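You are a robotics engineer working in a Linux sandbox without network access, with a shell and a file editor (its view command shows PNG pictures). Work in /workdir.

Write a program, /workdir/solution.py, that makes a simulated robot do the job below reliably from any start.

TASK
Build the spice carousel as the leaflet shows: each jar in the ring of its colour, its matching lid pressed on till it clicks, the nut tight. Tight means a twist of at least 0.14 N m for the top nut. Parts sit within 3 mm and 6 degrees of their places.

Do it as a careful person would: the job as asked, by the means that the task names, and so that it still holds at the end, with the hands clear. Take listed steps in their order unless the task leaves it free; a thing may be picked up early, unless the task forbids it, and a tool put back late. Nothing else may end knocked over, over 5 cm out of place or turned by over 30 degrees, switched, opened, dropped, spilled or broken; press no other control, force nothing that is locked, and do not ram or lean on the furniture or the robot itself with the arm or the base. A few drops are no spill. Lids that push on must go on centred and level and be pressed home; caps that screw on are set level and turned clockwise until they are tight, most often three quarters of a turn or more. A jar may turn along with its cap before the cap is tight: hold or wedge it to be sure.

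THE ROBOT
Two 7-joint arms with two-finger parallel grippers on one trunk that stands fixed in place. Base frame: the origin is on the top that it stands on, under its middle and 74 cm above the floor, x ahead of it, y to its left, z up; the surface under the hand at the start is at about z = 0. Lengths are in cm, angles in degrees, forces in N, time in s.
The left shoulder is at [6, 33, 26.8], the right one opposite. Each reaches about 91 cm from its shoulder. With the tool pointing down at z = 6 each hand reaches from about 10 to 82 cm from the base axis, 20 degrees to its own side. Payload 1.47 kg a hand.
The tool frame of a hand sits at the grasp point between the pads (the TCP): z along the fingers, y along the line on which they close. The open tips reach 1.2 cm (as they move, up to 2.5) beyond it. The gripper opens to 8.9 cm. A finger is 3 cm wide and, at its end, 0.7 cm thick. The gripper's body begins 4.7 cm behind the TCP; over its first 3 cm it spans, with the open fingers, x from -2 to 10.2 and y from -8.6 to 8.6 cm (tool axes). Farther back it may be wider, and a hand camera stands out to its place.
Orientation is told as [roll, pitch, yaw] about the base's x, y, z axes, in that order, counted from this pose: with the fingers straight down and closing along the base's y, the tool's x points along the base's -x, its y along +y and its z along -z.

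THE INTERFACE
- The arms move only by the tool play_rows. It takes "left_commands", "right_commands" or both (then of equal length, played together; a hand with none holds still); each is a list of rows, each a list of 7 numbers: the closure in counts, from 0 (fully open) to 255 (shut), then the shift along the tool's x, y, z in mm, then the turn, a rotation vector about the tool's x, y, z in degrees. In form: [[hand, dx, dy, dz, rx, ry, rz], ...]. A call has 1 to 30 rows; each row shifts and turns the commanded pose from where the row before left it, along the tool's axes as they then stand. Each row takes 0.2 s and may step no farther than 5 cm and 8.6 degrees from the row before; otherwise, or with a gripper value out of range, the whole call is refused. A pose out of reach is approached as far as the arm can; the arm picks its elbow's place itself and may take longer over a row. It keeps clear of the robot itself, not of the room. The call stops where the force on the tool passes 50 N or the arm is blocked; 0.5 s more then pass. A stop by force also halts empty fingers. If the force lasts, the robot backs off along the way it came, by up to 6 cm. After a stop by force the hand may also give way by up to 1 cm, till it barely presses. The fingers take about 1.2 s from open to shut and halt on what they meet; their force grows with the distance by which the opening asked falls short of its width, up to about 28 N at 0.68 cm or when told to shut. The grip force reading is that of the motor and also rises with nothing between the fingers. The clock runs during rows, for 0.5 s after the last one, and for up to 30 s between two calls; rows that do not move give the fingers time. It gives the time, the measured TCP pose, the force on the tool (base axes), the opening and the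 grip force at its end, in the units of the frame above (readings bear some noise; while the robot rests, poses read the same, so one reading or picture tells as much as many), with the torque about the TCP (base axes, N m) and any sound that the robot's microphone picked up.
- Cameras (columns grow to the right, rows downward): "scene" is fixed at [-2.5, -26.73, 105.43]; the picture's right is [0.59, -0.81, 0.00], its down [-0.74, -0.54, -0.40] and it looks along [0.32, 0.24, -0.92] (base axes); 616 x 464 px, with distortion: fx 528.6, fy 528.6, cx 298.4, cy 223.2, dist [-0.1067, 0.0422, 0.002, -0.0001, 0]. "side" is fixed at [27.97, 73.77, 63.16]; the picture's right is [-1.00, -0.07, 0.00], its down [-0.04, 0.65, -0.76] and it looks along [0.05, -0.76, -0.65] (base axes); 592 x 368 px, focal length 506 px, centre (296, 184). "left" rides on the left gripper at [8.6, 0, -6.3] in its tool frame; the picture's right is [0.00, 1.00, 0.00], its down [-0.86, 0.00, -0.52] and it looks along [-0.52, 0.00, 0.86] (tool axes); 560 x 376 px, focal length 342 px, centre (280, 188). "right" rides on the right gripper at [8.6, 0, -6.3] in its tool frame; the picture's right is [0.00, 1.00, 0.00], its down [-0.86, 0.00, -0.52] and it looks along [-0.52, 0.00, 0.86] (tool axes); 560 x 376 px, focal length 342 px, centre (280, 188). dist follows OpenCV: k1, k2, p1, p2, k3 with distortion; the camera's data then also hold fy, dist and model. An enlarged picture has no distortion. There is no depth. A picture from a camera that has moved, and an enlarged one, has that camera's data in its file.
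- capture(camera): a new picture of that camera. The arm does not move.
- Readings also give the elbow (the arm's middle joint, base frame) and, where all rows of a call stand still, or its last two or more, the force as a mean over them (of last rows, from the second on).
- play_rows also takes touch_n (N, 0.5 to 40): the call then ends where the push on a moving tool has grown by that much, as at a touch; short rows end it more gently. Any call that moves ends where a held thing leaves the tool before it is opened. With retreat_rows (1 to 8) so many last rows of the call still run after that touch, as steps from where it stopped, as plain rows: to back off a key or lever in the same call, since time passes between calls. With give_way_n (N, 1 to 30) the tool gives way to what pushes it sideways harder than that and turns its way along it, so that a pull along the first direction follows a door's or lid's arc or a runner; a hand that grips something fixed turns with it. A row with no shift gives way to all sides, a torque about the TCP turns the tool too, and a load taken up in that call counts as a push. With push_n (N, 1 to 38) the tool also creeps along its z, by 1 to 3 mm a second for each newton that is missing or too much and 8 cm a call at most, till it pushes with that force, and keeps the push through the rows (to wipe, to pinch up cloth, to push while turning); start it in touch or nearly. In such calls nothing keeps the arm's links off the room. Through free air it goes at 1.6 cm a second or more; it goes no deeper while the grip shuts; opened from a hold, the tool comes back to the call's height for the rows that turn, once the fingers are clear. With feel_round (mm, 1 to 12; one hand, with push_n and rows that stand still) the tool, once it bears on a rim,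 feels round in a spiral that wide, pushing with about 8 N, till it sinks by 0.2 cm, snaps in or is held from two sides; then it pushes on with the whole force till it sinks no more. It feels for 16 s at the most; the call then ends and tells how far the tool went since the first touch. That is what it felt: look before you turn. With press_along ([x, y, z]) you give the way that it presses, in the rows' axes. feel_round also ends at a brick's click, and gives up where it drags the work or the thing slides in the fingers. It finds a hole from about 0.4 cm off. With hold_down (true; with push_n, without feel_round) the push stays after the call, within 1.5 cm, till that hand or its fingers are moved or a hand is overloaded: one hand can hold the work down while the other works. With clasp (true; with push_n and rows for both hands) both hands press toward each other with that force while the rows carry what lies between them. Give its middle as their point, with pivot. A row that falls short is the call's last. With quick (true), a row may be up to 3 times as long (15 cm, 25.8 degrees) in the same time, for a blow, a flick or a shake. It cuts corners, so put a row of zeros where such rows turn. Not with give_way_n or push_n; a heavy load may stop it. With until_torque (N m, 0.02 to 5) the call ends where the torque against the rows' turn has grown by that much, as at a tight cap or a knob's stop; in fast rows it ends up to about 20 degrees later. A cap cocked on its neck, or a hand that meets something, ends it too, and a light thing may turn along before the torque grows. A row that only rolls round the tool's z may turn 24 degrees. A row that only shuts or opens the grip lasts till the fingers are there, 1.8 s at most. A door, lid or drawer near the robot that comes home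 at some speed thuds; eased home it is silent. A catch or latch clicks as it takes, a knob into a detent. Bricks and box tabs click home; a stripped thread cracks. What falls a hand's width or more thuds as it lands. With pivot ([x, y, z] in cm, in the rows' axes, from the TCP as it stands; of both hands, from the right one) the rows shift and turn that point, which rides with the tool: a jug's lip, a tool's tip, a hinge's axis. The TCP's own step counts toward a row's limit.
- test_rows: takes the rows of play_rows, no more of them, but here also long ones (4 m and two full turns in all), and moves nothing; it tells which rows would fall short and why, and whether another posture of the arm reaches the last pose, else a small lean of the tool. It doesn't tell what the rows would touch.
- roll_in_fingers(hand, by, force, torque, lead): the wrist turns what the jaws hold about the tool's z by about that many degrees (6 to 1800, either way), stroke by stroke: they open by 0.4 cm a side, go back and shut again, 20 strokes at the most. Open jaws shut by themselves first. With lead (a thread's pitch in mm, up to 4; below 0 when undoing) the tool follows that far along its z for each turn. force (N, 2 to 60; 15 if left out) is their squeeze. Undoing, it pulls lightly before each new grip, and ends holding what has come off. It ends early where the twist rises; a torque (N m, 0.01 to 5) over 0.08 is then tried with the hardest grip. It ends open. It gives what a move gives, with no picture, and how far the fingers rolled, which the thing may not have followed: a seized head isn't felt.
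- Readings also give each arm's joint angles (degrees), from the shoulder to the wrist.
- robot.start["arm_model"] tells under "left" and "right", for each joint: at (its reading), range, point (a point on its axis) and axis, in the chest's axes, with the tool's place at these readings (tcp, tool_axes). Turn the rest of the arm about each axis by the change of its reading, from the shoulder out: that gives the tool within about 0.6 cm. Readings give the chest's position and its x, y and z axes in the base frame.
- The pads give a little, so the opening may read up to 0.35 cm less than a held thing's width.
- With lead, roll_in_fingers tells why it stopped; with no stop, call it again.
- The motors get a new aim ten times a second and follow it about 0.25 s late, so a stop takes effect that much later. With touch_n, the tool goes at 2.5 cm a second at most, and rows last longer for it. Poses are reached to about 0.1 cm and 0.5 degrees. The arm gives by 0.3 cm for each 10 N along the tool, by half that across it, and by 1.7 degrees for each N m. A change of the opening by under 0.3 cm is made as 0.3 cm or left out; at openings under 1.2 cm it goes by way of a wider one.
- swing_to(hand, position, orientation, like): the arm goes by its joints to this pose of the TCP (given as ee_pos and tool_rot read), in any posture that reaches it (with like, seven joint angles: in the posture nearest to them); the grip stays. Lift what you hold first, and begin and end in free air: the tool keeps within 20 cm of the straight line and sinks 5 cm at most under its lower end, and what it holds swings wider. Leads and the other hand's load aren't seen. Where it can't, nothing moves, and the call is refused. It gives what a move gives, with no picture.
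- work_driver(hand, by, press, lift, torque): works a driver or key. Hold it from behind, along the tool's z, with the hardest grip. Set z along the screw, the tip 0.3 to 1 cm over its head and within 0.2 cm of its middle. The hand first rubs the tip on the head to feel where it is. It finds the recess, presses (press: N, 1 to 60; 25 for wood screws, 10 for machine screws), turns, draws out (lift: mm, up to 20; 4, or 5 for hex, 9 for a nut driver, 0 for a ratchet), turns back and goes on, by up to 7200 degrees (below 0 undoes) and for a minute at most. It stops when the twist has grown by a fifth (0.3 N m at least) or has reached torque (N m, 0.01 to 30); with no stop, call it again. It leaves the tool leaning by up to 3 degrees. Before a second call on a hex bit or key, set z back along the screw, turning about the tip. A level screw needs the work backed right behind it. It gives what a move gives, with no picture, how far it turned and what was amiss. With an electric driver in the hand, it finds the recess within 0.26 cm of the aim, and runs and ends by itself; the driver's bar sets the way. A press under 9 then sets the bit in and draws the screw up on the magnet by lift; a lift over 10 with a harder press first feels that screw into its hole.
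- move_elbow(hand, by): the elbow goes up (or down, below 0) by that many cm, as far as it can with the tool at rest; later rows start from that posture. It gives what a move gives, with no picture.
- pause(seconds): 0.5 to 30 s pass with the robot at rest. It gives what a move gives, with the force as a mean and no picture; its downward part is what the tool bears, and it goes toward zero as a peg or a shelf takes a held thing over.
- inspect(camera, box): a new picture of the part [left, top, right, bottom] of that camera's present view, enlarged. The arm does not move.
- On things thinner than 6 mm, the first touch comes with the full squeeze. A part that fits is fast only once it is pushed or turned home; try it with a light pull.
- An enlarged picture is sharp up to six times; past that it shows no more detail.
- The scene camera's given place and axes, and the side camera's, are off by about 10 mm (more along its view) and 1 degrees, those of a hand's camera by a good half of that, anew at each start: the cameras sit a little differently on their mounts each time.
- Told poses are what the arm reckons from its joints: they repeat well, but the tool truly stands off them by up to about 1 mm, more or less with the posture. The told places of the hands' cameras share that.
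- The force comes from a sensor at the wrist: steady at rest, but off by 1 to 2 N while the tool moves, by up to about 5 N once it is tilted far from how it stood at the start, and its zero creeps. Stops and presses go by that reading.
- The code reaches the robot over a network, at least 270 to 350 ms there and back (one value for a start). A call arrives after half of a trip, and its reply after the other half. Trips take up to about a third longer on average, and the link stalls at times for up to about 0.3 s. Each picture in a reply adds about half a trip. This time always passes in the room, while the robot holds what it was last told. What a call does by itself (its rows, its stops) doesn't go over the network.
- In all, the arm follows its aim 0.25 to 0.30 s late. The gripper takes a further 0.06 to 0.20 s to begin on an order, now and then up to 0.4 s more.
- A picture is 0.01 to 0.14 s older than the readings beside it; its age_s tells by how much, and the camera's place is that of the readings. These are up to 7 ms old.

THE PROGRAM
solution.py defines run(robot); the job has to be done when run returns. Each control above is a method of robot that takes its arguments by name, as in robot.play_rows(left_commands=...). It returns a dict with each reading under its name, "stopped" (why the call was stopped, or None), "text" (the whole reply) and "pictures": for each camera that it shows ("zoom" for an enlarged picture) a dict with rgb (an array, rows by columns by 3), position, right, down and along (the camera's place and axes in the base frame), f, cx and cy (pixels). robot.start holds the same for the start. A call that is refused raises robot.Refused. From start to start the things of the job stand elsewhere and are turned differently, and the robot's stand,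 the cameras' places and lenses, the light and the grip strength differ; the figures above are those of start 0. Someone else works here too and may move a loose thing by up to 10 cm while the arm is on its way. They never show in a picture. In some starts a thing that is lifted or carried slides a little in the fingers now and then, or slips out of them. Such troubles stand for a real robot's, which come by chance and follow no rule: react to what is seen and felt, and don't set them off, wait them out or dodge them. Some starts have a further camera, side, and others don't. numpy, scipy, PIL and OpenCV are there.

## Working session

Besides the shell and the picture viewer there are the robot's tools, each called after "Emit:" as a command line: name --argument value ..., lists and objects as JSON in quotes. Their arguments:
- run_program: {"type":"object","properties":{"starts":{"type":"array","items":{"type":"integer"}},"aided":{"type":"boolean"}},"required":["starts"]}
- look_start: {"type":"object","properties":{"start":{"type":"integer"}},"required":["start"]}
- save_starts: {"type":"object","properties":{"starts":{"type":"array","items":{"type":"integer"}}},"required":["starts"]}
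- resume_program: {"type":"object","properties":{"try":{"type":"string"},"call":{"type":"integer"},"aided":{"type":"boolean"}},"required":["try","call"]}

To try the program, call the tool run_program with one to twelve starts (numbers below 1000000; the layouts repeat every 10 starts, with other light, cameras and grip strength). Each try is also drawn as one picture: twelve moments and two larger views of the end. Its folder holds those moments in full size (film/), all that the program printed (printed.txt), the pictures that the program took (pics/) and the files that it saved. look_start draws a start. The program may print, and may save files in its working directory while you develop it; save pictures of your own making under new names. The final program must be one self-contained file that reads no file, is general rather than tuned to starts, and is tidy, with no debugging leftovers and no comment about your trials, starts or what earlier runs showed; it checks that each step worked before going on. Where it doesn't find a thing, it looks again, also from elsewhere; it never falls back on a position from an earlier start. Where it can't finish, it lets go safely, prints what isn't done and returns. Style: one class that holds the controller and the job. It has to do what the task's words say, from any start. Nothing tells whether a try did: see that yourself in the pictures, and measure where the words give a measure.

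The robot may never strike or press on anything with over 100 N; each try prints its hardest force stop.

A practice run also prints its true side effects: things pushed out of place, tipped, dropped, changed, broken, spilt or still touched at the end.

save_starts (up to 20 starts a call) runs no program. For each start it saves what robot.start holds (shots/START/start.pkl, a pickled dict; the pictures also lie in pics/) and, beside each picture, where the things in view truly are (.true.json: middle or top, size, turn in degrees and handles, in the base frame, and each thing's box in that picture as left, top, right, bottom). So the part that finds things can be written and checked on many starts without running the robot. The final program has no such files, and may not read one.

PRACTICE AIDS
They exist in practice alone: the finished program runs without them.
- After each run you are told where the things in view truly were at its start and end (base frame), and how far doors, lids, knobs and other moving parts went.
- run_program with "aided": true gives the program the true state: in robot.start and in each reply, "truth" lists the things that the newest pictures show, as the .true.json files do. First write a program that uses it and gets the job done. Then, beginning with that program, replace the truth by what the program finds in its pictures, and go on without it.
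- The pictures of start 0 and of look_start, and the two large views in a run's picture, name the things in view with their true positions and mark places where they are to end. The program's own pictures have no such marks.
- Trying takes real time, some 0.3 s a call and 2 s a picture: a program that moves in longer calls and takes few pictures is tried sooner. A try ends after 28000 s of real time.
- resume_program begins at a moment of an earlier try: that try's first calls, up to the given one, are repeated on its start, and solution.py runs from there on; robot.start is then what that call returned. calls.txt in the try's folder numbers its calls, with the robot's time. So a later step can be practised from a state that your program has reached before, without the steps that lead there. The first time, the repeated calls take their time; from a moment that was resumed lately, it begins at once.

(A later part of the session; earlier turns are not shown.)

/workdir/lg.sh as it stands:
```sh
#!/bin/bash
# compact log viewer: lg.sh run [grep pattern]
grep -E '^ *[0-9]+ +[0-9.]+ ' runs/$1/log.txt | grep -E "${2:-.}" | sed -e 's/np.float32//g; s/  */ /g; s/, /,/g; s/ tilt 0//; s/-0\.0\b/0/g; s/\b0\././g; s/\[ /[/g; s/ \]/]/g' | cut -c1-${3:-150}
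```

```bash
cd /workdir; sed -n 1,290p src/p4_job.py
```

```text
    # ------------------------------------------------------------------ keeping track of things

    def survey(self):
        """Looks over the table with both hands, calibrates their cameras and takes stock."""
        views = []
        for hand, looks in SURVEY.items():
            self.use(hand)
            for look in looks:
                try:
                    self.travel(viewpoint(*look))
                except RuntimeError as trouble:
                    print('Looking from short of a viewpoint:', trouble)
                views.append(self.look())
        found = [found for view in views for kind in KINDS for found in self.detect(view, kind)]
        self.calibrate(found)
        self.things = {}
        self.take_stock(found)
        self.leaflet = max([45.] + [t.pos[0] + girth(t) + .5 for t in self.things.values()])
        self.map_trays(views)
        for thing in self.things.values():
            thing.pos[2] = self.floor(thing.pos)
        self.fit(list(self.things.values()), (.19, .12, .1), calibrate=True)
        note('survey', self)  #D

    def lose(self, thing):
        self.last_seen[thing.name] = footing(self.things.pop(thing.name))

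    def views_of(self, place, turns=(140, 220)):
        """Views of a place from several sides, with the nearer hand unless the working one holds something."""
        if not self.held:
            self.use(min(SIDE, key=lambda hand: abs(apart(place, SHOULDER[hand]) - 30) - 8 * (hand == self.hand)))
            self.set_fingers(WIDEST)
        arounds = list(range(60, 280, 40))
        for wanted in turns:
            for around in sorted(arounds, key=lambda a: abs(a - wanted)):
                arounds.remove(around)
                pose = viewpoint(place, 37, bearing(SHOULDER[self.hand], place) + SIDE[self.hand] * around, 10)
                if apart(pose, SHOULDER[self.hand]) > 20 and pose[1] > WALL + 14 and self.can_reach(pose):
                    self.travel(pose)
                    yield self.without_held(self.look())
                    break

    def find(self, name):
        """The thing of this name. If it isn't known, looks round where it was and then all over the table."""
        if name in self.things:
            return self.things[name]
        kind, near, found = name.split()[-1], self.last_seen.get(name, np.array([30., 0., 0.])), []
        places = sorted((np.array([x, y, 0.]) for x in (15, 30, 44) for y in range(-45, 46, 18)), key=lambda p: apart(p, near))
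        for place in [near] + places:
            views = list(self.views_of(place))
            found += [f for view in views for f in self.detect(view, kind)]
            self.take_stock(found, least_match=.47)
            if name not in self.things and kind + ' across' in GRIPS and len(views) > 1:
                self.take_fallen(name, views, place)
            if name in self.things:
                note('found', self, self.things[name])  #D
                return self.things[name]
        raise LookupError(f'the {name} is nowhere to be seen')

    def sight(self, thing):
        """Checks from close by that a loose thing and its neighbours are where they were, and refines its place."""
        view, known = self.look(), thing.pos
        finds = self.detect(view, thing.kind, known, (1.5, 1.5), known[2]) if upright(thing) else []
        thing.views = thing.views[-1:] + [view]
        match = self.best_fit(thing, [(found.pos, thing.rot) for found in finds])
        note('sight', self, thing, match, known, [round(float(f.score), 2) for f in finds])  #D
        near = [t for t in self.movable() if t is not thing and apart(t.pos, known) < 16 and view.pose[2] > 20]
        gone = [t for t in near if self.shows(view, t) is False]
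        if match < (.35 if not upright(thing) else .45 if finds else .65) or apart(thing.pos, known) > 1.:
            gone.append(thing)
        for other in gone:
            self.lose(other)
        if gone:
            raise RuntimeError(f'the {gone[-1].name} is not where it was')
        if thing.kind == 'lid' and upright(thing) and self.upturn(thing):
            raise RuntimeError(f'the {thing.name} is upside down')
        if apart(thing.pos, known) > .5:
            raise RuntimeError(f'the {thing.name} has been moved')

    def review(self, place):
        """After a surprise, looks again at the carousel and at the loose things round a place."""
        self.find_carousel()
        views = list(self.views_of(place))
        for thing in self.movable():
            verdicts = [self.shows(view, thing) for view in views if apart(thing.pos, place) < 25]
            if False in verdicts and True not in verdicts:
                log('  review lost', thing.name)  #D
                self.lose(thing)

    def movable(self):
        return [t for t in self.things.values() if t.state == 'loose' and t.kind != 'foot']

    def base(self):
        """The part that the carousel's places are counted from."""
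        table = self.things.get('turntable')
        return table if table and table.state == 'fitted' else self.things['foot']

    def riders(self, thing):
        if thing.state != 'fitted' or thing is not self.base():
            return []
        return [t for t in self.things.values() if t.state == 'fitted' and t is not thing]

    def seat(self, thing):
        """A part's home in the base's axes."""
        aside = RING_PITCH * unit(self.rings[thing.colour]) if thing.colour else 0.
        return aside + (SEATS[thing.kind].home - SEATS[self.base().kind].home) * UP

    def spin(self, table, view):
        """How the turntable is turned, by where the view shows the rings' colours."""
        yaws, circle, score = np.arange(0, 360, 1.5), unit(np.arange(0, 360, 15)), 0
        for colour, angle in self.rings.items():
            pixels = project(view, table.pos + RING_PITCH * unit(yaws + angle)[:, None] + np.multiply.outer([2.43, 3.], circle)[:, None] + 1.8 * UP)
            on, off = ramp(colour_gap(sample(view.lab, pixels), colour), 1.2, .6)
            score += ((on - off) * sample(view.clear, pixels).min(0)).sum(1)
        return yaws[np.argmax(score)]

    def sight_carousel(self, view, fresh, place=None):
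        """Fits the carousel to a view, and to the ones before unless it may have stirred; tells whether it is there."""
        base = self.base()
        before = dict(vars(base))
        base.views = ([] if fresh else base.views[-3:]) + [view]
        if fresh:
            base.pos = np.r_[(base.pos if place is None else place)[:2], SEATS[base.kind].home]
            base.rot = turn(self.spin(base, view) * UP) if base.kind == 'turntable' else np.eye(3)
        match = self.fit([base])
        note('carousel', self, base, match, before['pos'])  #D
        if match < .35:
            vars(base).update(before)
            return False
        for rider in self.riders(base):
            rider.pos, rider.rot = base.pos + base.rot @ self.seat(rider), base.rot
        return True

    def find_carousel(self):
        """Measures where the carousel stands from two sides, wherever it has got to; returns the last view."""
        base, seen = self.base(), False
        for view in self.views_of(base.pos, (140, 220, 100, 260, 180)):
            if seen and self.sight_carousel(view, fresh=False):
                return view
            finds = self.detect(view, base.kind, base.pos, (13, 13), SEATS[base.kind].home)
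            seen = any(self.sight_carousel(view, True, place) for place in [found.pos for found in finds[:2]] + [base.pos])
        raise RuntimeError('the carousel is not to be seen')

    def without_held(self, view):
        for solid in SHAPES[self.held.kind].solids if self.held else ():
            self.blank(view, hull(self.held.pos, self.held.rot, solid, .12))
        return view

    def sight_held(self):
        """Measures how the held thing sits in the fingers, where it may have slid or swung; returns the view."""
        thing, view = self.held, self.look()
        before = thing.offset, thing.attitude  #D
        thing.views, pos, rot = [view], thing.pos, thing.rot
        pads = view.pose[:3] + GRIPS[thing.kind].lead * thing.frame[:, 2]
        slides = [z * UP + x * unit(view.pose[5]) for x in (0, .5, -.5) for z in (0, -.35, .35, -.7, -1.1, -1.5, -2., -2.5)]
        thing.match = self.best_fit(thing, [(pos + slide, rot) for slide in slides[1:]])
        if thing.match < .62:
            swings = [turn(angle * thing.frame[:, 1]) for angle in (12, -12, 25, -25)]
            thing.match = self.best_fit(thing, [(pads + swing @ (pos - pads) + slide, swing @ rot) for swing in swings for slide in slides])
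        if thing.match < .45:
            thing.pos, thing.rot = pos, rot
        thing.offset, thing.attitude = (thing.pos - view.pose[:3]) @ thing.frame, thing.frame.T @ thing.rot
        note('held', self, thing, thing.match, before)  #D
        return self.without_held(view)

    # ------------------------------------------------------------------ picking up and putting down

    def grasps(self, thing):
        """The ways to take a loose thing. Those cost more that leave it to be set down and taken again."""
        kind, but, stances = thing.kind, (thing.name,), []
        rises = (0., .35, .7) if kind == 'lid' or lying(thing) else (0.,)
        if not lying(thing):
            tilts = GRIPS[kind].tilts if upright(thing) else (-33, 57)
            for stance in (s for hand in SIDE for s in self.stances(hand, kind, footing(thing), tilts, but, rises)):
                stance.cost += 4 * (upright(thing) and not self.suits(kind, stance.hand, stance.tilt))
                stances.append(Record(at=None, **vars(stance)))
            return stances
        heading = bearing(np.zeros(3), thing.rot[:, 2])
        for hand, (name, yaw) in product(SIDE, ((kind + ' across', heading), (kind + ' lengthwise', heading + 90))):
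            for at in GRIPS[name].at if name in GRIPS else ():
                for stance in self.stances(hand, name, footing(thing, at), GRIPS[name].tilts, but, rises):
                    if abs(wrap(stance.yaw - yaw, 180)) <= 2.5:
                        stance.cost += 4 * (not rightable(thing.rot[:, 2] @ axes_of(stance.pose))) + (at < length(thing) * .55)
                        stances.append(Record(at=at, **vars(stance)))
        return stances

    def pick(self, thing):
        """Takes a loose thing and lifts it; returns the tilt of the tool."""
        stance = self.choose(self.grasps(thing), thing)
        grip = GRIPS[stance.grip]
        log('PICK', thing.name, self.hand, stance.grip, stance.at, stance.tilt, round(stance.yaw), 'rise', stance.rise, 'cost %.1f' % stance.cost, thing.pos.round(2))  #D

        def grasp():
            return grasp_pose(stance.grip, footing(thing, stance.at) + stance.rise * UP, stance.tilt, stance.yaw)

        self.set_fingers(grip.opening)
        thing.views, above = [], viewpoint(footing(thing), 34, stance.yaw, 0)
        low = min(footing(thing)[2] + 11.3, grasp()[2] + 9.)
        high = max(CRUISE, low + 5)
        grazing = stance.tilt < 0 and (thing.kind == 'washer' or not upright(thing))
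        self.travel(above if grazing and self.can_reach(above) else backed(grasp(), high))
        self.sight(thing)
        self.move(backed(grasp(), high))
        self.guarded(backed(grasp(), low + 1))
        self.sight(thing)
        if not self.move(backed(grasp(), low), grasp(), step=.5, touch_n=4):
            if self.pose()[2] > grasp()[2] + .45:
                self.snags.append(grasp())
                raise RuntimeError(f'the fingers met something beside the {thing.name}')
            self.shift(.3 * UP)
        self.set_fingers(0.)
        if not -.4 < self.reading('opening') - grip.width < .2:
            self.snags.append(grasp())
            self.set_fingers(grip.opening)
            raise RuntimeError(f'the fingers missed the {thing.name}')
        pose, self.last_seen[thing.name] = self.pose(), footing(thing)
        self.held, thing.state, thing.grip, thing.frame = thing, 'held', stance.grip, axes_of(pose)
        thing.offset, thing.attitude = (thing.pos - pose[:3]) @ thing.frame, thing.frame.T @ thing.rot
        thing.offset[1] = -length(thing) / 2 * thing.attitude[1, 2]
        self.shift(1.5 * UP, step=.8)
        if apart(thing.pos, SHOULDER[self.hand]) < 18:
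            self.withdraw()
        return stance.tilt

    def suits(self, kind, hand, tilt):
        """Whether a part held like this can go straight to its place."""
        farthest = apart(self.base().pos, SHOULDER[hand]) + RING_PITCH * (kind in ('jar', 'lid'))
        return farthest < 69 and (kind == 'sleeve' or tilt == GRIPS[kind].tilts[0])

    def release(self, state):
        thing, self.held = self.held, None
        thing.state, thing.frame, thing.views = state, np.eye(3), []
        self.set_fingers(GRIPS[thing.grip].opening)
        return thing

    def free_spots(self, thing):
        """A few level places with room round them that both hands can reach, with their costs."""
        if thing.kind == 'turntable':
            yield self.last_seen[thing.name], 0.
            return
        spots = np.array([(x, y, 0.) for x in np.arange(16, 45, 1.5) for y in np.arange(-40, 41, 1.5)])
        taken = self.cylinders((thing.name,)) + [(*self.base().pos[:2], 12.)] + [(*s[:2], 18.) for s in SHOULDER.values()]
        taken += [(*snag[:2], 1.) for snag in self.snags]
        room = np.min([apart(spots, c) - c[2] for c in taken] + [abs(self.inside(spots)) + 1], axis=0) - girth(thing) - (0 if rightable(thing.attitude[:, 2]) else 3)
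        stretch = np.max([apart(spots, shoulder) for shoulder in SHOULDER.values()], axis=0)
        costs = 6 * ramp(room, 6, 1) ** 2 + 20 * (room < 1.5) + stretch / 30
        for _ in range(6):
            best = np.argmin(costs)
            yield spots[best] + self.floor(spots[best]) * UP, costs[best]
            costs += 100 * (apart(spots, spots[best]) < 6)

    def choose_spot(self, grip, tilt, heading=None):
        """The best free place and yaw for putting the held thing down. One that will lie, at a heading counted from
        the yaw, needs room to be righted."""
        thing, stances = self.held, []
        for spot, cost in self.free_spots(thing):
            rights = [] if heading is None else [s for hand in SIDE for s in self.stances(hand, thing.kind + ' across', spot, (-30,), ())]
            for stance in self.stances(self.hand, grip, spot, (tilt,), (), (0., .7)):
                stance.cost += cost + min([s.cost for s in rights if abs(wrap(s.yaw + 180 - stance.yaw - heading)) <= 2.5], default=9)
                stances.append(stance)
        stance = self.choose(stances, thing)
        log('  spot', stance.pos, round(tilt), round(stance.yaw), 'cost %.1f' % stance.cost)  #D
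        return stance.pos, stance.yaw

    def set_down(self):
        """Stands the held thing upright on the table or, where the wrist can't turn it so far, lays it on its side."""
        thing, axis = self.held, self.held.attitude[:, 2]
        tilt, stand = righting_tilt(axis), rightable(axis) or thing.kind + ' across' not in GRIPS
        tilt = np.clip(self.pose()[4] if tilt is None else tilt if stand else tilt - np.copysign(90, tilt), -34, 65)
        if stand:
            spot, yaw = self.choose_spot(thing.kind, tilt)
        else:
            spot, yaw = self.choose_spot(thing.grip, tilt, bearing(np.zeros(3), axes_of(np.r_[0, 0, 0, 0, tilt, 0]) @ axis))

        def pose(height):
            if stand:
                return self.carry_pose(spot + height * UP, tilt, yaw)
            middle = np.r_[spot + (height + girth(thing)) * UP, 0, tilt, yaw]
            return middle - np.r_[axes_of(middle) @ (thing.offset + length(thing) / 2 * axis), 0, 0, 0]

        self.travel(np.r_[pose(0.)[:2], self.cruise(thing.kind), pose(0.)[3:]])
        if stand:
            self.guarded(pose(10.))
            self.sight_held()
        self.guarded(pose(1.2), touch=4)
        self.shift(-2.4 * UP, step=.15, touch_n=3)
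        self.release('loose')
        if stand:
            thing.pos, thing.rot = np.r_[thing.pos[:2], spot[2]], turn(bearing(np.zeros(3), thing.rot[:, 0]) * UP)
```

```bash
cd /workdir; sed -n 291,600p src/p4_job.py; cat src/dev.py src/drop.py
```

```text
        self.withdraw()

    # ------------------------------------------------------------------ the steps

    def target(self, thing, height):
        """Where a part's underside has to be at a height on its way home."""
        if thing.kind == 'lid':
            below = self.things[thing.colour + ' jar']
            return np.r_[(below.pos + 7.5 * below.rot[:, 2])[:2], height]
        base = self.base()
        entry = self.seat(thing) + (SEATS[thing.kind].entry - SEATS[thing.kind].home) * UP
        return np.r_[(base.pos + base.rot @ entry)[:2], height]

    def aim(self, thing, fresh):
        """Looks at the held part and at its place; tells whether that is where it was."""
        view = self.sight_held()
        if thing.match < .45 or not fresh and thing.rot[2, 2] < .985:
            raise RuntimeError(f'the {thing.name} has shifted in the fingers')
        if thing.kind != 'turntable' and not self.sight_carousel(view, fresh):
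            return False
        if thing.kind == 'lid' and not fresh:
            jar = self.things[thing.colour + ' jar']
            jar.views, known = self.base().views, jar.pos
            jar.rot = jar.rot @ turn(self.holes(jar) * UP)
            match = self.fit([jar])
            note('jar', self, jar, match, known)  #D
            if match < .3 or apart(jar.pos, known) > .8:
                self.lose(jar)
                raise RuntimeError(f'the {jar.name} is out of its ring')
        return True

    def holes(self, jar):
        """How a jar's pattern of holes is turned."""
        bearings = np.arange(0, 360, 10)
        points = jar.pos + (HOLE_PITCH * unit(bearings) + 8.05 * UP) @ jar.rot.T
        shade = sum(sample(view.clear, pixels) * (light.mean() - light) for view in jar.views
                    for pixels in [project(view, points)] for light in [sample(view.lab, pixels)[:, 0]])
        return np.angle(shade @ np.exp(6j * np.radians(bearings)), deg=True) / 6

    def bring(self, thing, tilt):
        """Carries the held part to just over its place."""
        kind, seat = thing.kind, SEATS[thing.kind]
        but = [t.name for t in self.things.values() if (t.colour == thing.colour if thing.colour else t.state == 'fitted')]
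        for _ in range(4):
            planned = self.target(thing, seat.rest)
            yaw = self.choose(self.stances(self.hand, kind, planned, (tilt,), but), thing).yaw
            log('BRING', thing.name, tilt, round(yaw), planned.round(2))  #D
            self.travel(self.carry_pose(self.target(thing, self.cruise(kind) - GRIPS[kind].height), tilt, yaw))
            if not self.aim(thing, fresh=True):
                self.find_carousel()
            elif apart(self.target(thing, seat.rest), planned) < .5:
                self.guarded(self.carry_pose(self.target(thing, seat.peek), tilt, yaw))
                if self.aim(thing, fresh=False):
                    pose = self.carry_pose(self.target(thing, seat.entry + .5), tilt, yaw)
                    self.guarded(pose)
                    self.move(pose)
                    return
        raise RuntimeError(f'the place of the {thing.name} could not be made out')

    def lower(self, thing):
        """Lowers the held part till it rests. Where it catches, it feels for the way in."""
        seat, hanging, push = SEATS[thing.kind], self.reading('ft_force')[2], 4
        self.clicked = False
        for _ in range(8):
            entering = thing.pos[2] > seat.entry - 1.5
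            depth = min(thing.pos[2] - seat.rest + 1.2, 3.3 if entering else 20.)
            touched = not self.shift(-depth * UP, step=.15 if entering else .5, touch_n=push) or self.reading('ft_force')[2] > hanging + 3
            log('  lower', touched, thing.pos.round(2), (self.reading('ft_force') - hanging * UP).round(1))  #D
            if touched and thing.pos[2] > seat.rest + seat.play and thing.colour:
                self.sight_held()
            if thing.pos[2] < seat.rest - .8:
                break
            if touched and thing.pos[2] < seat.rest + seat.play:
                return
            if touched and thing.pos[2] < seat.entry - 2.5:
                push += 3
            elif touched:
                caught = thing.pos[2]
                self.play(np.zeros((3, 6)), push_n=8, feel_round=5, press_along=(-UP @ thing.frame).tolist())
                log('  feel', thing.pos.round(2))  #D
                if self.clicked and thing.kind == 'lid':
                    return
                if thing.pos[2] > caught - .2:
                    break
        raise RuntimeError(f'the {thing.name} would not go into its place')

    def roll(self, by, **options):
        reply = self.call('roll_in_fingers', hand=self.hand, by=by, force=20, lead=np.copysign(1.25, by), **options)
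        return max(abs(reply['fingers rolled']), 90)

    def tighten(self, nut):
        """Screws the nut down from the top of the thread, some six turns. If it jams or never bites, it comes off again."""
        self.held, turned, tight = None, 0., False
        while turned < 3300 and not tight:
            turned += self.roll(720, torque=.2)
            tight = 'torque asked for' in self.state['text']
        log('  nut', turned, self.pose().round(2))  #D
        if tight and turned > 1500:
            nut.state, nut.frame, nut.views = 'fitted', np.eye(3), []
            self.set_fingers(GRIPS['nut'].opening)
            return
        while turned > -720:
            turned -= self.roll(-720)
            if self.reading('opening') < GRIPS['nut'].width + .2:
                break
        self.held = nut
        self.set_fingers(0.)
        raise RuntimeError('the nut did not run down its thread')

    def press(self, lid):
        """Presses the lid on till it clicks: first as it is held, then harder with the shut fingertips."""
        if not self.clicked:
            self.play(np.zeros((10, 6)), push_n=28)
            log('  press', 28, self.clicked, lid.pos.round(2), self.reading('ft_force'))  #D
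        self.release('loose')
        lid.pos = self.target(lid, SEATS['lid'].rest)
        if not self.clicked:
            self.withdraw()
            self.set_fingers(0.)
            self.guarded(np.r_[lid.pos + (length(lid) + tip_depth(0.) + 1.2) * UP, 0, 0, self.pose()[5]])
            if self.shift(-2 * UP, step=.15, touch_n=3):
                self.lose(lid)
                raise RuntimeError(f'the {lid.name} is not on its jar')
            for force in (30, 38):
                if not self.clicked:
                    self.play(np.zeros((10, 6)), push_n=force)
                    log('  press', force, self.clicked, self.pose()[:3].round(2), self.reading('ft_force'))  #D
            if not self.clicked:
                self.shift(-1.8 * UP, step=.1, touch_n=40)
                log('  press', 45, self.clicked, self.pose()[:3].round(2), self.reading('ft_force'))  #D
            self.shift(6 * UP, step=1.)
            self.set_fingers(GRIPS['lid'].opening)
        if not self.clicked:
            raise RuntimeError(f'the {lid.name} did not click')
        lid.state = 'fitted'

    def check(self, thing):
        """Makes sure by sight that a part sits in its place."""
        view = self.look()
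        if thing.kind == 'washer' or not (self.sight_carousel(view, fresh=True) and self.shows(view, thing)):
            if self.shows(self.find_carousel(), thing) is False:
                self.lose(thing)
                raise RuntimeError(f'the {thing.name} is not in its place')

    def install(self, thing):
        """Fetches a part and fits it; or else it clears the way for that, or stands the part where it can be taken better."""
        obstacle = self.in_the_way(thing)
        tilt = self.pick(obstacle or thing)
        if obstacle or not upright(thing) or not self.suits(thing.kind, self.hand, tilt):
            self.set_down()
            return
        self.bring(thing, tilt)
        self.lower(thing)
        if thing.kind == 'nut':
            self.tighten(thing)
        elif thing.kind == 'lid':
            self.press(thing)
        else:
            self.release('fitted')
        self.things['foot'].state = 'fitted'
        self.move(backed(self.pose(), max(CRUISE, self.pose()[2] + 4)))
        self.check(thing)

    def in_the_way(self, thing):
        """What stands where the turntable is to go, or the nearest neighbour of a part that can hardly be got at."""
        if thing.kind == 'turntable':
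            place, reach = self.base().pos, 11.5
        elif all(stance.cost > 14 for stance in self.grasps(thing)):
            place, reach = footing(thing), 9.
        else:
            return None
        near = [t for t in self.movable() if t is not thing and t.kind != 'turntable' and apart(footing(t), place) < reach + girth(t)]
        return min(filter(self.grasps, near), key=lambda t: apart(footing(t), place), default=None)

    def recover(self):
        """Brings the hand clear and empty after a step went wrong."""
        for _ in range(4):
            try:
                if self.held and self.held.pos[2] < 17 and apart(self.held.pos, self.base().pos) < 3:
                    self.shift(.4 * UP)
                    if not self.shift((18 - self.held.pos[2]) * UP, step=.5, touch_n=7):
                        self.release('loose')
                if self.held:
                    self.set_down()
                self.withdraw()
                return
            except RuntimeError as trouble:
                print(f'Not clear yet, as {trouble}.')
                log('TROUBLE2', trouble)  #D
                with suppress(RuntimeError):
                    self.park()

    def fitted(self, name):
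        return name in self.things and self.things[name].state == 'fitted'

    def next_part(self, tries):
        """The first part that is missing and still worth a try. Without a jar, the other jars and lids can go on."""
        for name in ORDER:
            if not self.fitted(name) and (not name.endswith('lid') or self.fitted(name[:-3] + 'jar')):
                if tries[name] > 0:
                    return name
                if name in SHAPES:
                    break
        return None

    def assemble(self):
        """Fits one part after the other. Where a step goes wrong, it looks round and tries again."""
        tries, doubts = dict.fromkeys(ORDER, 24), []
        while name := self.next_part(tries):
            name = next((other for other in ORDER if other not in self.things and tries[other] > 0), name)
            tries[name] -= 1
            try:
                if name not in self.things:
                    self.find(name)
                elif doubts:
                    self.review(doubts.pop())
                else:
                    self.install(self.things[name])
            except LookupError as trouble:
                print(f'Leaving it out, as {trouble}.')
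                tries[name] = 0
            except RuntimeError as trouble:
                print(f'Trying again, as {trouble}.')
                log('TROUBLE', trouble)  #D
                doubts = [self.pose()[:3]]
                self.recover()
                if self.held:
                    raise

    def finish(self):
        """Lets go of what is held and takes the hand out of the way."""
        self.recover()
        try:
            if self.held:
                self.shift(-self.pose()[2] * UP, step=.5, touch_n=4)
                self.release('loose')
                self.withdraw()
            self.park()
        except RuntimeError as trouble:
            print(f'The hand stays where it is, as {trouble}.')

    def run(self):
        try:
            self.survey()
            self.find('foot')
            self.find('turntable')
            self.read_rings()
            self.find_carousel()
            self.assemble()
        except (RuntimeError, LookupError) as trouble:
            print(f'Giving up, as {trouble}.')
        self.finish()
        missing = [name for name in ORDER if not self.fitted(name)]
        print(f'Not done: {", ".join(missing)}.' if missing else 'The carousel is built.')


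def run(robot):
    Carousel(robot).run()


# ---- development only
import pickle, copy, time, traceback
np.set_printoptions(suppress=True, linewidth=200, precision=2)
TN={'carousel foot':'foot','thrust washer':'washer','spice turntable':'turntable','bamboo sleeve':'sleeve','top nut':'nut'}
for a,b in zip('cayenne mace turmeric thyme poppy sumac nigella sesame'.split(),COLOURS): TN[a+' jar']=b+' jar'; TN[b+' jar lid']=b+' lid'
DEV=Record(t=0,n=0,truth={},snaps=[],job=None,where={},handled=set())
def log(*a):
    with open('log.txt','a') as f: print('%4d %6.1f'%(DEV.n,DEV.t),*a,file=f)
def bare(t):
    return Record(**{k:copy.copy(v) for k,v in vars(t).items() if k not in('views','finds')},views=[])
def err(t):
    T=DEV.truth.get(t.name)
    if T is None: return ''
    h=SHAPES[t.kind].solids[-1][2] if t.kind!='nut' else 3.5
    return 'err %s tilt %s'%((t.pos+t.rot[:,2]*h/2-T['centre']).round(2).tolist(),T['tilt'])
def lean(R): return np.degrees(R[:2,2]).round(1).tolist()
def note(tag,job,t=None,match=0,before=None,extra=''):
    if tag=='survey':
        log('survey',len(job.things),job.mount['left'].round(3),job.mount['right'].round(3),'leaflet %.1f'%job.leaflet)
        for t in job.things.values(): log('   ',t.name,t.pos.round(2),len(t.views),err(t))
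    elif tag=='held':
        log('  held',t.name,'m %.2f'%match,'off',t.offset.round(2),'d',(t.offset-before[0]).round(2),'lean',lean(t.rot),'op',job.reading('opening'),err(t))
    else:
        log(' ',tag,t.name,'m %.2f'%match,t.pos.round(2),'d',(t.pos-before).round(2) if before is not None else '','lean',lean(t.rot),'yaw %.1f'%bearing([0,0],t.rot[:,0]),err(t),extra)
def watch(j):
    for n,T in DEV.truth.items():
        old=DEV.where.get(n); DEV.where[n]=T; t=j.things.get(n)
        if old and (t is None or t.state=='loose') and n not in DEV.handled and (np.linalg.norm(np.subtract(T['centre'],old['centre']))>.35 or abs(T['tilt']-old['tilt'])>8): log('WATCH',n,old['centre'],'->',T['centre'],'tilt',T['tilt'])
        DEV.handled.discard(n)
    if j.held: DEV.handled.add(j.held.name)
class Spy:
    def __init__(s,robot): s.r=robot; s.start=robot.start; s.Refused=robot.Refused
    def __getattr__(s,name):
        def f(**kw):
            r=getattr(s.r,name)(**kw); DEV.n+=1; j=DEV.job; h=j.hand
            if name=='test_rows':
                if 'fall short' in r['text']: log('    test:',r['text'][:200].replace('\n',' '))
                return r
            DEV.t=r.get('time_s',DEV.t)
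            if name=='capture':
                T=r.get('truth') or []; DEV.truth={TN.get(t['name'],t['name']):t for t in (T['things'] if isinstance(T,dict) else T)}
                DEV.snaps.append(dict(n=DEV.n,hand=kw['camera'],state={k:v for k,v in j.state.items() if k not in('pictures','text','truth')},truth=DEV.truth,
                    pic={k:v for k,v in r['pictures'][kw['camera']].items() if k!='rgb'},things={k:bare(t) for k,t in j.things.items()},mount=dict(j.mount),rings=j.rings))
                watch(j)
                if len(DEV.snaps)%10==0: pickle.dump(DEV.snaps,open('snaps.pkl','wb'))
            else:
                extra=[l[:230] for l in r['text'].split('\n') if not l.startswith(('left_','right_','chest','time_s','stops so far','hardest press')) and 'joints allow' not in l]
                with open('moves.txt','a') as o: print('%4d %6.1f'%(DEV.n,DEV.t),name,h,len(kw.get(h+'_commands',[])),{k:v for k,v in kw.items() if 'commands' not in k},r[h+'_ee_pos'],r[h+'_tool_rot'],'F',r[h+'_ft_force'],'T',r[h+'_ft_torque'],'op',r[h+'_opening'],r[h+'_gripper_force'],'J',[round(x) for x in r[h+'_joint angles']],extra,file=o)
                extra=[l for l in extra if 'as much as was asked' not in l and 'hardest press' not in l]
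                if extra: log('    >>',extra)
            return r
        return f
def run(robot):
    DEV.job=Carousel(Spy(robot)); t0=time.time()
    try: DEV.job.run()
    except Exception: print(traceback.format_exc()[-900:])
    pickle.dump(DEV.snaps,open('snaps.pkl','wb')); log('END real %.0f'%(time.time()-t0))

class Drop(Carousel):
    cur=None; rng=None
    def next_part(self,tries):
        if self.rng is None: self.rng=np.random.default_rng(int(self.robot.start['pictures']['left']['rgb'].sum())); self.used=set()
        for n in ('washer','turntable','red jar'):
            if not self.fitted(n) and tries[n]>0: return n
        if self.cur and tries[self.cur]<13: log('TEST FAIL',self.cur); self.cur=None
        if not self.cur:
            if DEV.t>1150: return None
            kind=self.rng.choice(['jar','lid','sleeve'],p=[.45,.45,.1]); c=[t.name for t in self.movable() if t.kind==kind and t.name not in self.used and upright(t)] or [t.name for t in self.movable() if t.kind=='jar' and upright(t)]
            self.cur=str(self.rng.choice(c)); self.used.add(self.cur); self.dropped=False
        return self.cur
    def install(self,thing):
        if thing.name!=self.cur or self.dropped and not upright(thing): return super().install(thing)
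        self.pick(thing); lid=thing.kind=='lid'
        if self.dropped:
            self.set_down(); log('TEST OK',thing.name); self.cur=None; return
        self.dropped=True; self.shift((9 if lid else 7.5 if thing.kind=='jar' else 1)*UP)
        self.move(self.pose()+[0,0,self.rng.uniform(0,3)+8*lid,self.rng.uniform(-15,15),self.rng.uniform(15,30)+25*lid,0])
        self.held=None; self.set_fingers(7.); self.lose(thing); raise RuntimeError('TEST DROP of '+thing.name)
def run(robot):
    import builtins; real=builtins.print
    globals()['print']=lambda *a,**k: real(*a,**k) if k else None
    DEV.job=Drop(Spy(robot)); t0=time.time()
    try: DEV.job.run()
    except Exception: real(traceback.format_exc()[-900:])
    pickle.dump(DEV.snaps,open('snaps.pkl','wb')); log('END real %.0f'%(time.time()-t0))
```

```bash
cd /workdir; ./lg.sh 023_start41 . 260 | awk '$1>=425 && $1<=470' | head -40; echo ------; ./lg.sh 023_start44 . 200 | awk '$1>=285 && $1<=700' | grep -v 'test:' | head -40; ./lg.sh 023_start44 'test:' 260 | awk '$1>=295' | head -5; cat runs/023_start44/printed.txt | tail -5
```

```text
 427 804.3 spot [32.5 36.5 .] 0 118 cost 11.5
 430 814.2 held yellow lid m 1.00 off [.06 .13 3.24] d [.04 .13 -.04] lean [-.4,.5] op 4.44 err [-.14,-.17,.09]
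 434 825.5 TEST OK yellow lid
 435 825.5 PICK purple jar left jar None 0 128 rise .0 cost .0 [43.97 9.6 .42]
 438 830.2 sight purple jar m .87 [43.93 9.65 .46] d [-.04 .05 .03] lean [0,0] yaw 30.1 err [-.07,-.05,.08] [.93]
 441 837.5 sight purple jar m .92 [43.95 9.64 .55] d [.02 -.01 .09] lean [0,0] yaw 30.1 err [-.05,-.06,.17] [.88]
 447 849.6 >> ['heard: thud']
 447 849.6 TROUBLE TEST DROP of purple jar
 450 852.5 TROUBLE play_rows was refused: row 1 steps farther than a row can; nothing moved
 452 854.3 TROUBLE play_rows was refused: row 1 steps farther than a row can; nothing moved
 454 856.0 TROUBLE play_rows was refused: row 1 steps farther than a row can; nothing moved
 456 857.8 TROUBLE play_rows was refused: row 1 steps farther than a row can; nothing moved
 458 859.6 TROUBLE play_rows was refused: row 1 steps farther than a row can; nothing moved
 460 861.3 TROUBLE play_rows was refused: row 1 steps farther than a row can; nothing moved
 462 863.1 TROUBLE play_rows was refused: row 1 steps farther than a row can; nothing moved
 464 864.8 TROUBLE play_rows was refused: row 1 steps farther than a row can; nothing moved
 466 866.6 TROUBLE play_rows was refused: row 1 steps farther than a row can; nothing moved
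 468 868.3 TROUBLE play_rows was refused: row 1 steps farther than a row can; nothing moved
 470 870.1 TROUBLE play_rows was refused: row 1 steps farther than a row can; nothing moved
 470 870.1 TEST FAIL purple jar
------
 287 573.9 TEST OK sleeve
 290 577.4 PICK white lid left lid None 0 64 rise .0 cost .6 [33.81 29.86 .41]
 293 581.1 sight white lid m .85 [33.85 29.92 .41] d [.04 .06 -.] lean [0,0] yaw 24.9 [.95]
 296 587.6 sight white lid m .88 [33.85 29.92 .41] d [-. -. -.] lean [0,.0] yaw 24.9 [.97]
 302 602.1 >> ['heard: thud']
 302 602.1 TROUBLE TEST DROP of white lid
 309 610.4 found white lid m .00 [32.37 26.93 .42] d lean [.0,0] yaw -6.7 
 315 622.0 carousel turntable m .90 [41.37 -14.31 2.75] d [-. -.01 -.06] lean [-.3,0] yaw 2.7 err [-.04,.09,-.05] 
 318 626.5 carousel turntable m .91 [41.37 -14.28 2.78] d [. .03 .03] lean [-.2,.1] yaw 2.7 err [-.04,.13,-.02] 
 328 639.2 PICK white lid left lid None 0 122 rise .0 cost .2 [32.37 26.93 .42]
 331 645.2 sight white lid m .86 [32.34 26.94 .42] d [-.03 .01 .] lean [.0,.0] yaw -6.7 [.96]
 334 651.7 sight white lid m .86 [32.34 26.93 .4] d [. -. -.02] lean [.0,.0] yaw -6.7 [.96]
 371 677.2 TROUBLE there is no room or reach for the white lid
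 405 690.0 TROUBLE2 there is no room or reach for the white lid
 441 704.0 TROUBLE2 there is no room or reach for the white lid
 477 718.0 TROUBLE2 there is no room or reach for the white lid
 513 732.1 TROUBLE2 there is no room or reach for the white lid
 549 746.0 TROUBLE2 there is no room or reach for the white lid
 585 760.0 TROUBLE2 there is no room or reach for the white lid
 621 774.0 TROUBLE2 there is no room or reach for the white lid
 657 788.6 TROUBLE2 there is no room or reach for the white lid
 665 808.1 END real 2251
 338 660.7 test: left hand would fall short: row 6,10 (row 6: the arm is stretched; short by 1.7 cm and 1.0 degrees; no clear posture reaches the last pose from here; it does with the tool turned by [-13.0,-8.0,.0
 339 660.7 test: left hand would fall short: row 6,10 (row 6: the arm is stretched; short by 1.6 cm and .0 degrees; no clear posture reaches the last pose from here; it does with the tool turned by [-14.0,-4.0,.0
 340 660.7 test: left hand would fall short: row 6,10 (row 6: the arm is stretched; short by 1.6 cm and 1.0 degrees; no clear posture reaches the last pose from here; it does with the tool turned by [-10.0,-11.0,.
 341 660.7 test: left hand would fall short: row 6,10 (row 6: the arm is stretched; short by 1.6 cm and .0 degrees; no clear posture reaches the last pose from here; it does with the tool turned by [-10.0,-11.0,.
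 342 660.7 test: left hand would fall short: row 6,10 (row 6: the arm is stretched; short by 1.6 cm and 2.0 degrees; no clear posture reaches the last pose from here; it does with the tool turned by [-14.0,-4.0,.0
```

```bash
cd /workdir; . ./mv.sh; cat mv.sh; mv_ 023_start41 443 456 260; echo; mv_ 023_start44 333 380 250;  ./lg.sh 023_start44 'test:' 120 | awk '$1>=338 && $1<=372' | cut -c1-110 | head -40
```

```text
mv_ () 
{ 
    awk -v a=$2 -v b=$3 '$1>=a&&$1<=b' runs/$1/moves.txt | sed -e 's/play_rows//; s/ T \[[^]]*\]//; s/, /,/g; s/  */ /g' | cut -c1-${4:-210}
}
 443 843.3 left 1 {} [43.92,9.58,7.45] [-0.2,0.1,128.4] F [0.3,0.1,0.3] op 4.23 27.2 J [68,12,-37,133,12,38,-28] []
 444 844.6 left 2 {} [43.91,9.6,8.97] [-0.1,0.1,128.4] F [0.3,0.0,-0.3] op 4.23 27.7 J [69,10,-37,133,9,40,-27] []
 445 846.0 left 3 {} [43.94,9.59,16.45] [-0.1,0.1,128.4] F [-0.1,0.3,-0.4] op 4.23 27.4 J [70,0,-38,128,0,52,-20] []
 446 847.9 left 5 {} [43.91,9.53,16.95] [-7.7,20.9,128.0] F [0.3,0.2,-0.5] op 4.23 27.6 J [64,-14,-33,148,-18,22,-5] []
 447 849.6 left 1 {} [43.94,9.54,16.94] [-7.7,20.8,128.0] F [0.4,0.1,0.3] op 6.96 0.0 J [64,-14,-33,148,-18,22,-5] ['heard: thud']
 448 850.9 left 2 {} [41.96,10.83,22.47] [-7.6,20.9,128.0] F [0.4,-0.4,0.4] op 6.96 0.1 J [62,-26,-30,147,-23,35,-2] []
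 449 852.5 left 1 {} [42.01,10.81,22.59] [-7.6,20.8,128.3] F [0.5,0.0,0.4] op 8.86 0.0 J [62,-26,-30,147,-23,36,-2] []
 451 854.3 left 1 {} [42.01,10.81,22.59] [-7.6,20.8,128.3] F [0.5,0.0,0.3] op 8.86 0.1 J [62,-26,-30,147,-23,36,-2] []
 453 856.0 left 1 {} [42.01,10.81,22.59] [-7.6,20.8,128.3] F [0.6,-0.1,0.3] op 8.86 0.0 J [62,-26,-30,147,-23,36,-2] []
 455 857.8 left 1 {} [42.01,10.81,22.59] [-7.6,20.8,128.3] F [0.3,0.0,0.4] op 8.86 0.1 J [62,-26,-30,147,-23,36,-2] []

 333 651.7 left 20 {'touch_n': 5} [32.37,26.97,12.75] [0.2,0.0,121.9] F [-0.1,-0.1,0.6] op 5.79 0.1 J [58,-45,-48,162,-38,59,-16] []
 335 657.3 left 21 {'touch_n': 4} [32.34,26.93,2.9] [-0.3,0.0,122.0] F [-0.1,-0.1,0.5] op 5.79 0.1 J [68,-20,-66,167,-43,28,-15] []
 336 659.4 left 1 {} [32.42,26.98,2.91] [-0.4,0.1,122.0] F [-0.3,-0.1,0.7] op 4.48 27.3 J [69,-21,-67,167,-44,29,-14] []
 337 660.7 left 2 {} [32.4,26.97,4.46] [-0.4,0.1,122.0] F [-0.2,-0.1,0.4] op 4.48 27.1 J [65,-27,-63,166,-45,35,-14] []
 345 667.7 left 19 {} [19.9,55.03,29.95] [0.0,0.5,60.3] F [-0.1,-0.2,0.5] op 4.48 27.5 J [48,-94,-36,133,-49,129,-105] []
 371 677.2 left 1 {} [20.09,54.98,30.04] [0.2,0.3,59.7] F [-0.2,0.0,0.4] op 4.48 27.6 J [48,-93,-36,133,-49,129,-106] []
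 379 680.7 left 1 {} [19.93,55.04,29.94] [0.2,0.3,60.3] F [-0.1,0.1,0.4] op 4.48 27.4 J [48,-94,-36,133,-49,129,-106] []
 338 660.7 test: left hand would fall short: row 6,10 (row 6: the arm is stretched; short by 1.7 cm and 1.0 de
 339 660.7 test: left hand would fall short: row 6,10 (row 6: the arm is stretched; short by 1.6 cm and .0 deg
 340 660.7 test: left hand would fall short: row 6,10 (row 6: the arm is stretched; short by 1.6 cm and 1.0 de
 341 660.7 test: left hand would fall short: row 6,10 (row 6: the arm is stretched; short by 1.6 cm and .0 deg
 342 660.7 test: left hand would fall short: row 6,10 (row 6: the arm is stretched; short by 1.6 cm and 2.0 de
 343 660.7 test: left hand would fall short: row 6,10 (row 6: the arm is stretched; short by 1.6 cm and .0 deg
 346 667.7 test: left hand would fall short: row 7,11 (row 7: the arm is stretched; short by 1.2 cm and 2.0 de
 347 667.7 test: left hand would fall short: row 7,11 (row 7: the arm is stretched; short by 1.4 cm and 2.0 de
 348 667.7 test: left hand would fall short: row 7,11 (row 7: the arm is stretched; short by 1.4 cm and 3.0 de
 349 667.7 test: left hand would fall short: row 7,11 (row 7: the arm is stretched; short by 1.4 cm and 2.0 de
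 350 667.7 test: left hand would fall short: row 7,11 (row 7: the arm is stretched; short by 1.4 cm and 3.0 de
 351 667.7 test: left hand would fall short: row 7,11 (row 7: the arm is stretched; short by 1.4 cm and 2.0 de
 352 667.7 test: left hand would fall short: row 7,11 (row 7: the arm is stretched; short by 1.4 cm and 3.0 de
 353 667.7 test: left hand would fall short: row 7,11 (row 7: the arm is stretched; short by 1.4 cm and 2.0 de
 354 667.7 test: left hand would fall short: row 8,12 (row 8: the arm is stretched; short by 1.4 cm and 4.0 de
 355 667.7 test: left hand would fall short: row 7,11 (row 7: the arm is stretched; short by 1.5 cm and 2.0 de
 356 667.7 test: left hand would fall short: row 7,11 (row 7: the arm is stretched; short by 1.3 cm and 1.0 de
 357 667.7 test: left hand would fall short: row 7,11 (row 7: the arm is stretched; short by 1.3 cm and 1.0 de
 358 667.7 test: left hand would fall short: row 7,11 (row 7: the arm is stretched; short by 1.5 cm and 1.0 de
 359 667.7 test: left hand would fall short: row 8,12 (row 8: the arm is stretched; short by 1.4 cm and 4.0 de
 360 667.7 test: left hand would fall short: row 7,11 (row 7: the arm is stretched; short by 1.3 cm and 1.0 de
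 361 667.7 test: left hand would fall short: row 8,12 (row 8: the arm is stretched; short by 1.4 cm and 4.0 de
 362 667.7 test: left hand would fall short: row 7,11 (row 7: the arm is stretched; short by 1.3 cm and .0 deg
 363 667.7 test: left hand would fall short: row 8,12 (row 8: the arm is stretched; short by 1.5 cm and 4.0 de
 364 667.7 test: left hand would fall short: row 7,11 (row 7: the arm is stretched; short by 1.4 cm and .0 deg
 365 667.7 test: left hand would fall short: row 7,11 (row 7: the arm is stretched; short by 1.2 cm and 2.0 de
 366 667.7 test: left hand would fall short: row 7,11 (row 7: the arm is stretched; short by 1.4 cm and 2.0 de
 367 667.7 test: left hand would fall short: row 7,11 (row 7: the arm is stretched; short by 1.4 cm and 3.0 de
 368 667.7 test: left hand would fall short: row 7,11 (row 7: the arm is stretched; short by 1.4 cm and 2.0 de
 369 667.7 test: left hand would fall short: row 7,11 (row 7: the arm is stretched; short by 1.4 cm and 3.0 de
 372 677.2 test: left hand would fall short: row 7,11 (row 7: the arm is stretched; short by 1.6 cm and 2.0 de
```

```bash
cd /workdir; . ./mv.sh; for r in 27 28; do ./lg.sh 023_start$r 'met something' 120; done; ./lg.sh 023_start28 . 170 | awk '$1>=531 && $1<=640' | grep -v test: | head -40
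```

```text
 177 348.2 TROUBLE the hand met something on its way down
 182 361.8 TROUBLE2 the hand met something on its way down
 344 656.3 TROUBLE the hand met something on its way down
 571 1093.2 TROUBLE the hand met something on its way down
 575 1106.3 TROUBLE2 the hand met something on its way down
 582 1129.0 TROUBLE2 the hand met something on its way down
 588 1147.7 TROUBLE2 the hand met something on its way down
 594 1167.2 TROUBLE2 the hand met something on its way down
 600 1186.7 TROUBLE2 the hand met something on its way down
 606 1205.4 TROUBLE2 the hand met something on its way down
 612 1223.9 TROUBLE2 the hand met something on its way down
 618 1241.6 TROUBLE2 the hand met something on its way down
 531 1012.3 >> ['heard: thud']
 531 1012.3 TROUBLE TEST DROP of yellow lid
 535 1017.0 WATCH yellow lid [47.7,21.9,1.2] -> [48.4,24.8,1.2] tilt 180
 538 1020.9 upturned [.99 .95] [-.02 .01 -1.]
 538 1020.9 found yellow lid m .00 [48.44 24.82 1.95] d lean [-1.0,.5] yaw .1 err [.03,.03,-.05] tilt 180 
 544 1033.4 carousel turntable m .84 [34.83 -13.71 2.77] d [. .02 .01] lean [-.3,-.1] yaw 2.2 err [-.08,.09,-.03] 
 547 1038.0 carousel turntable m .87 [34.83 -13.72 2.75] d [-. -.01 -.03] lean [-.2,0] yaw 2.2 err [-.07,.08,-.05] 
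 557 1052.2 PICK yellow lid left lid None -33 284 rise .0 cost 2.4 [48.44 24.82 1.95]
 561 1058.5 sight yellow lid m .95 [48.41 24.88 2.07] d [-.03 .06 .11] lean [.5,-1.2] yaw .1 err [.01,.06,.07] tilt 180 []
 564 1066.7 sight yellow lid m .89 [48.39 24.93 2.15] d [-.02 .05 .08] lean [.2,-.5] yaw .1 err [-.01,.12,.15] tilt 180 []
 568 1076.3 spot [44.5 -40. .4] 58 123 cost 12.9
 571 1093.2 >> ['the left forearm leant on something,up to 56 N','stopped in row 27 (left hand): the arm was blocked (forearm on something outside); the commanded pose is
 571 1093.2 TROUBLE the hand met something on its way down
 572 1093.2 spot [32.5 -40. .4] 58 65 cost 16.6
 573 1097.7 >> ['the left forearm leant on something,up to 17 N']
 574 1104.7 >> ['the left wrist leant on something,up to 39 N']
 575 1106.3 >> ['the left wrist leant on something,up to 58 N','stopped in row 4 (left hand): the arm was blocked (hand on something outside); the commanded pose is now t
 575 1106.3 TROUBLE2 the hand met something on its way down
 580 1117.2 spot [16. 6.5 .] 58 -34 cost 39.4
 582 1129.0 TROUBLE2 the hand met something on its way down
 586 1135.0 spot [16. 6.5 .] 58 -34 cost 39.4
 588 1147.7 TROUBLE2 the hand met something on its way down
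 592 1154.5 spot [16. 6.5 .] 58 -34 cost 39.4
 594 1167.2 TROUBLE2 the hand met something on its way down
 598 1174.0 spot [16. 6.5 .] 58 -34 cost 39.4
 600 1186.7 TROUBLE2 the hand met something on its way down
 604 1193.5 spot [16. 6.5 .] 58 -34 cost 39.4
 606 1205.4 TROUBLE2 the hand met something on its way down
 610 1212.2 spot [16. 6.5 .] 58 -34 cost 39.4
 612 1223.9 TROUBLE2 the hand met something on its way down
 616 1230.1 spot [16. 6.5 .] 58 -34 cost 39.4
 618 1241.6 TROUBLE2 the hand met something on its way down
 628 1278.2 END real 2943
```

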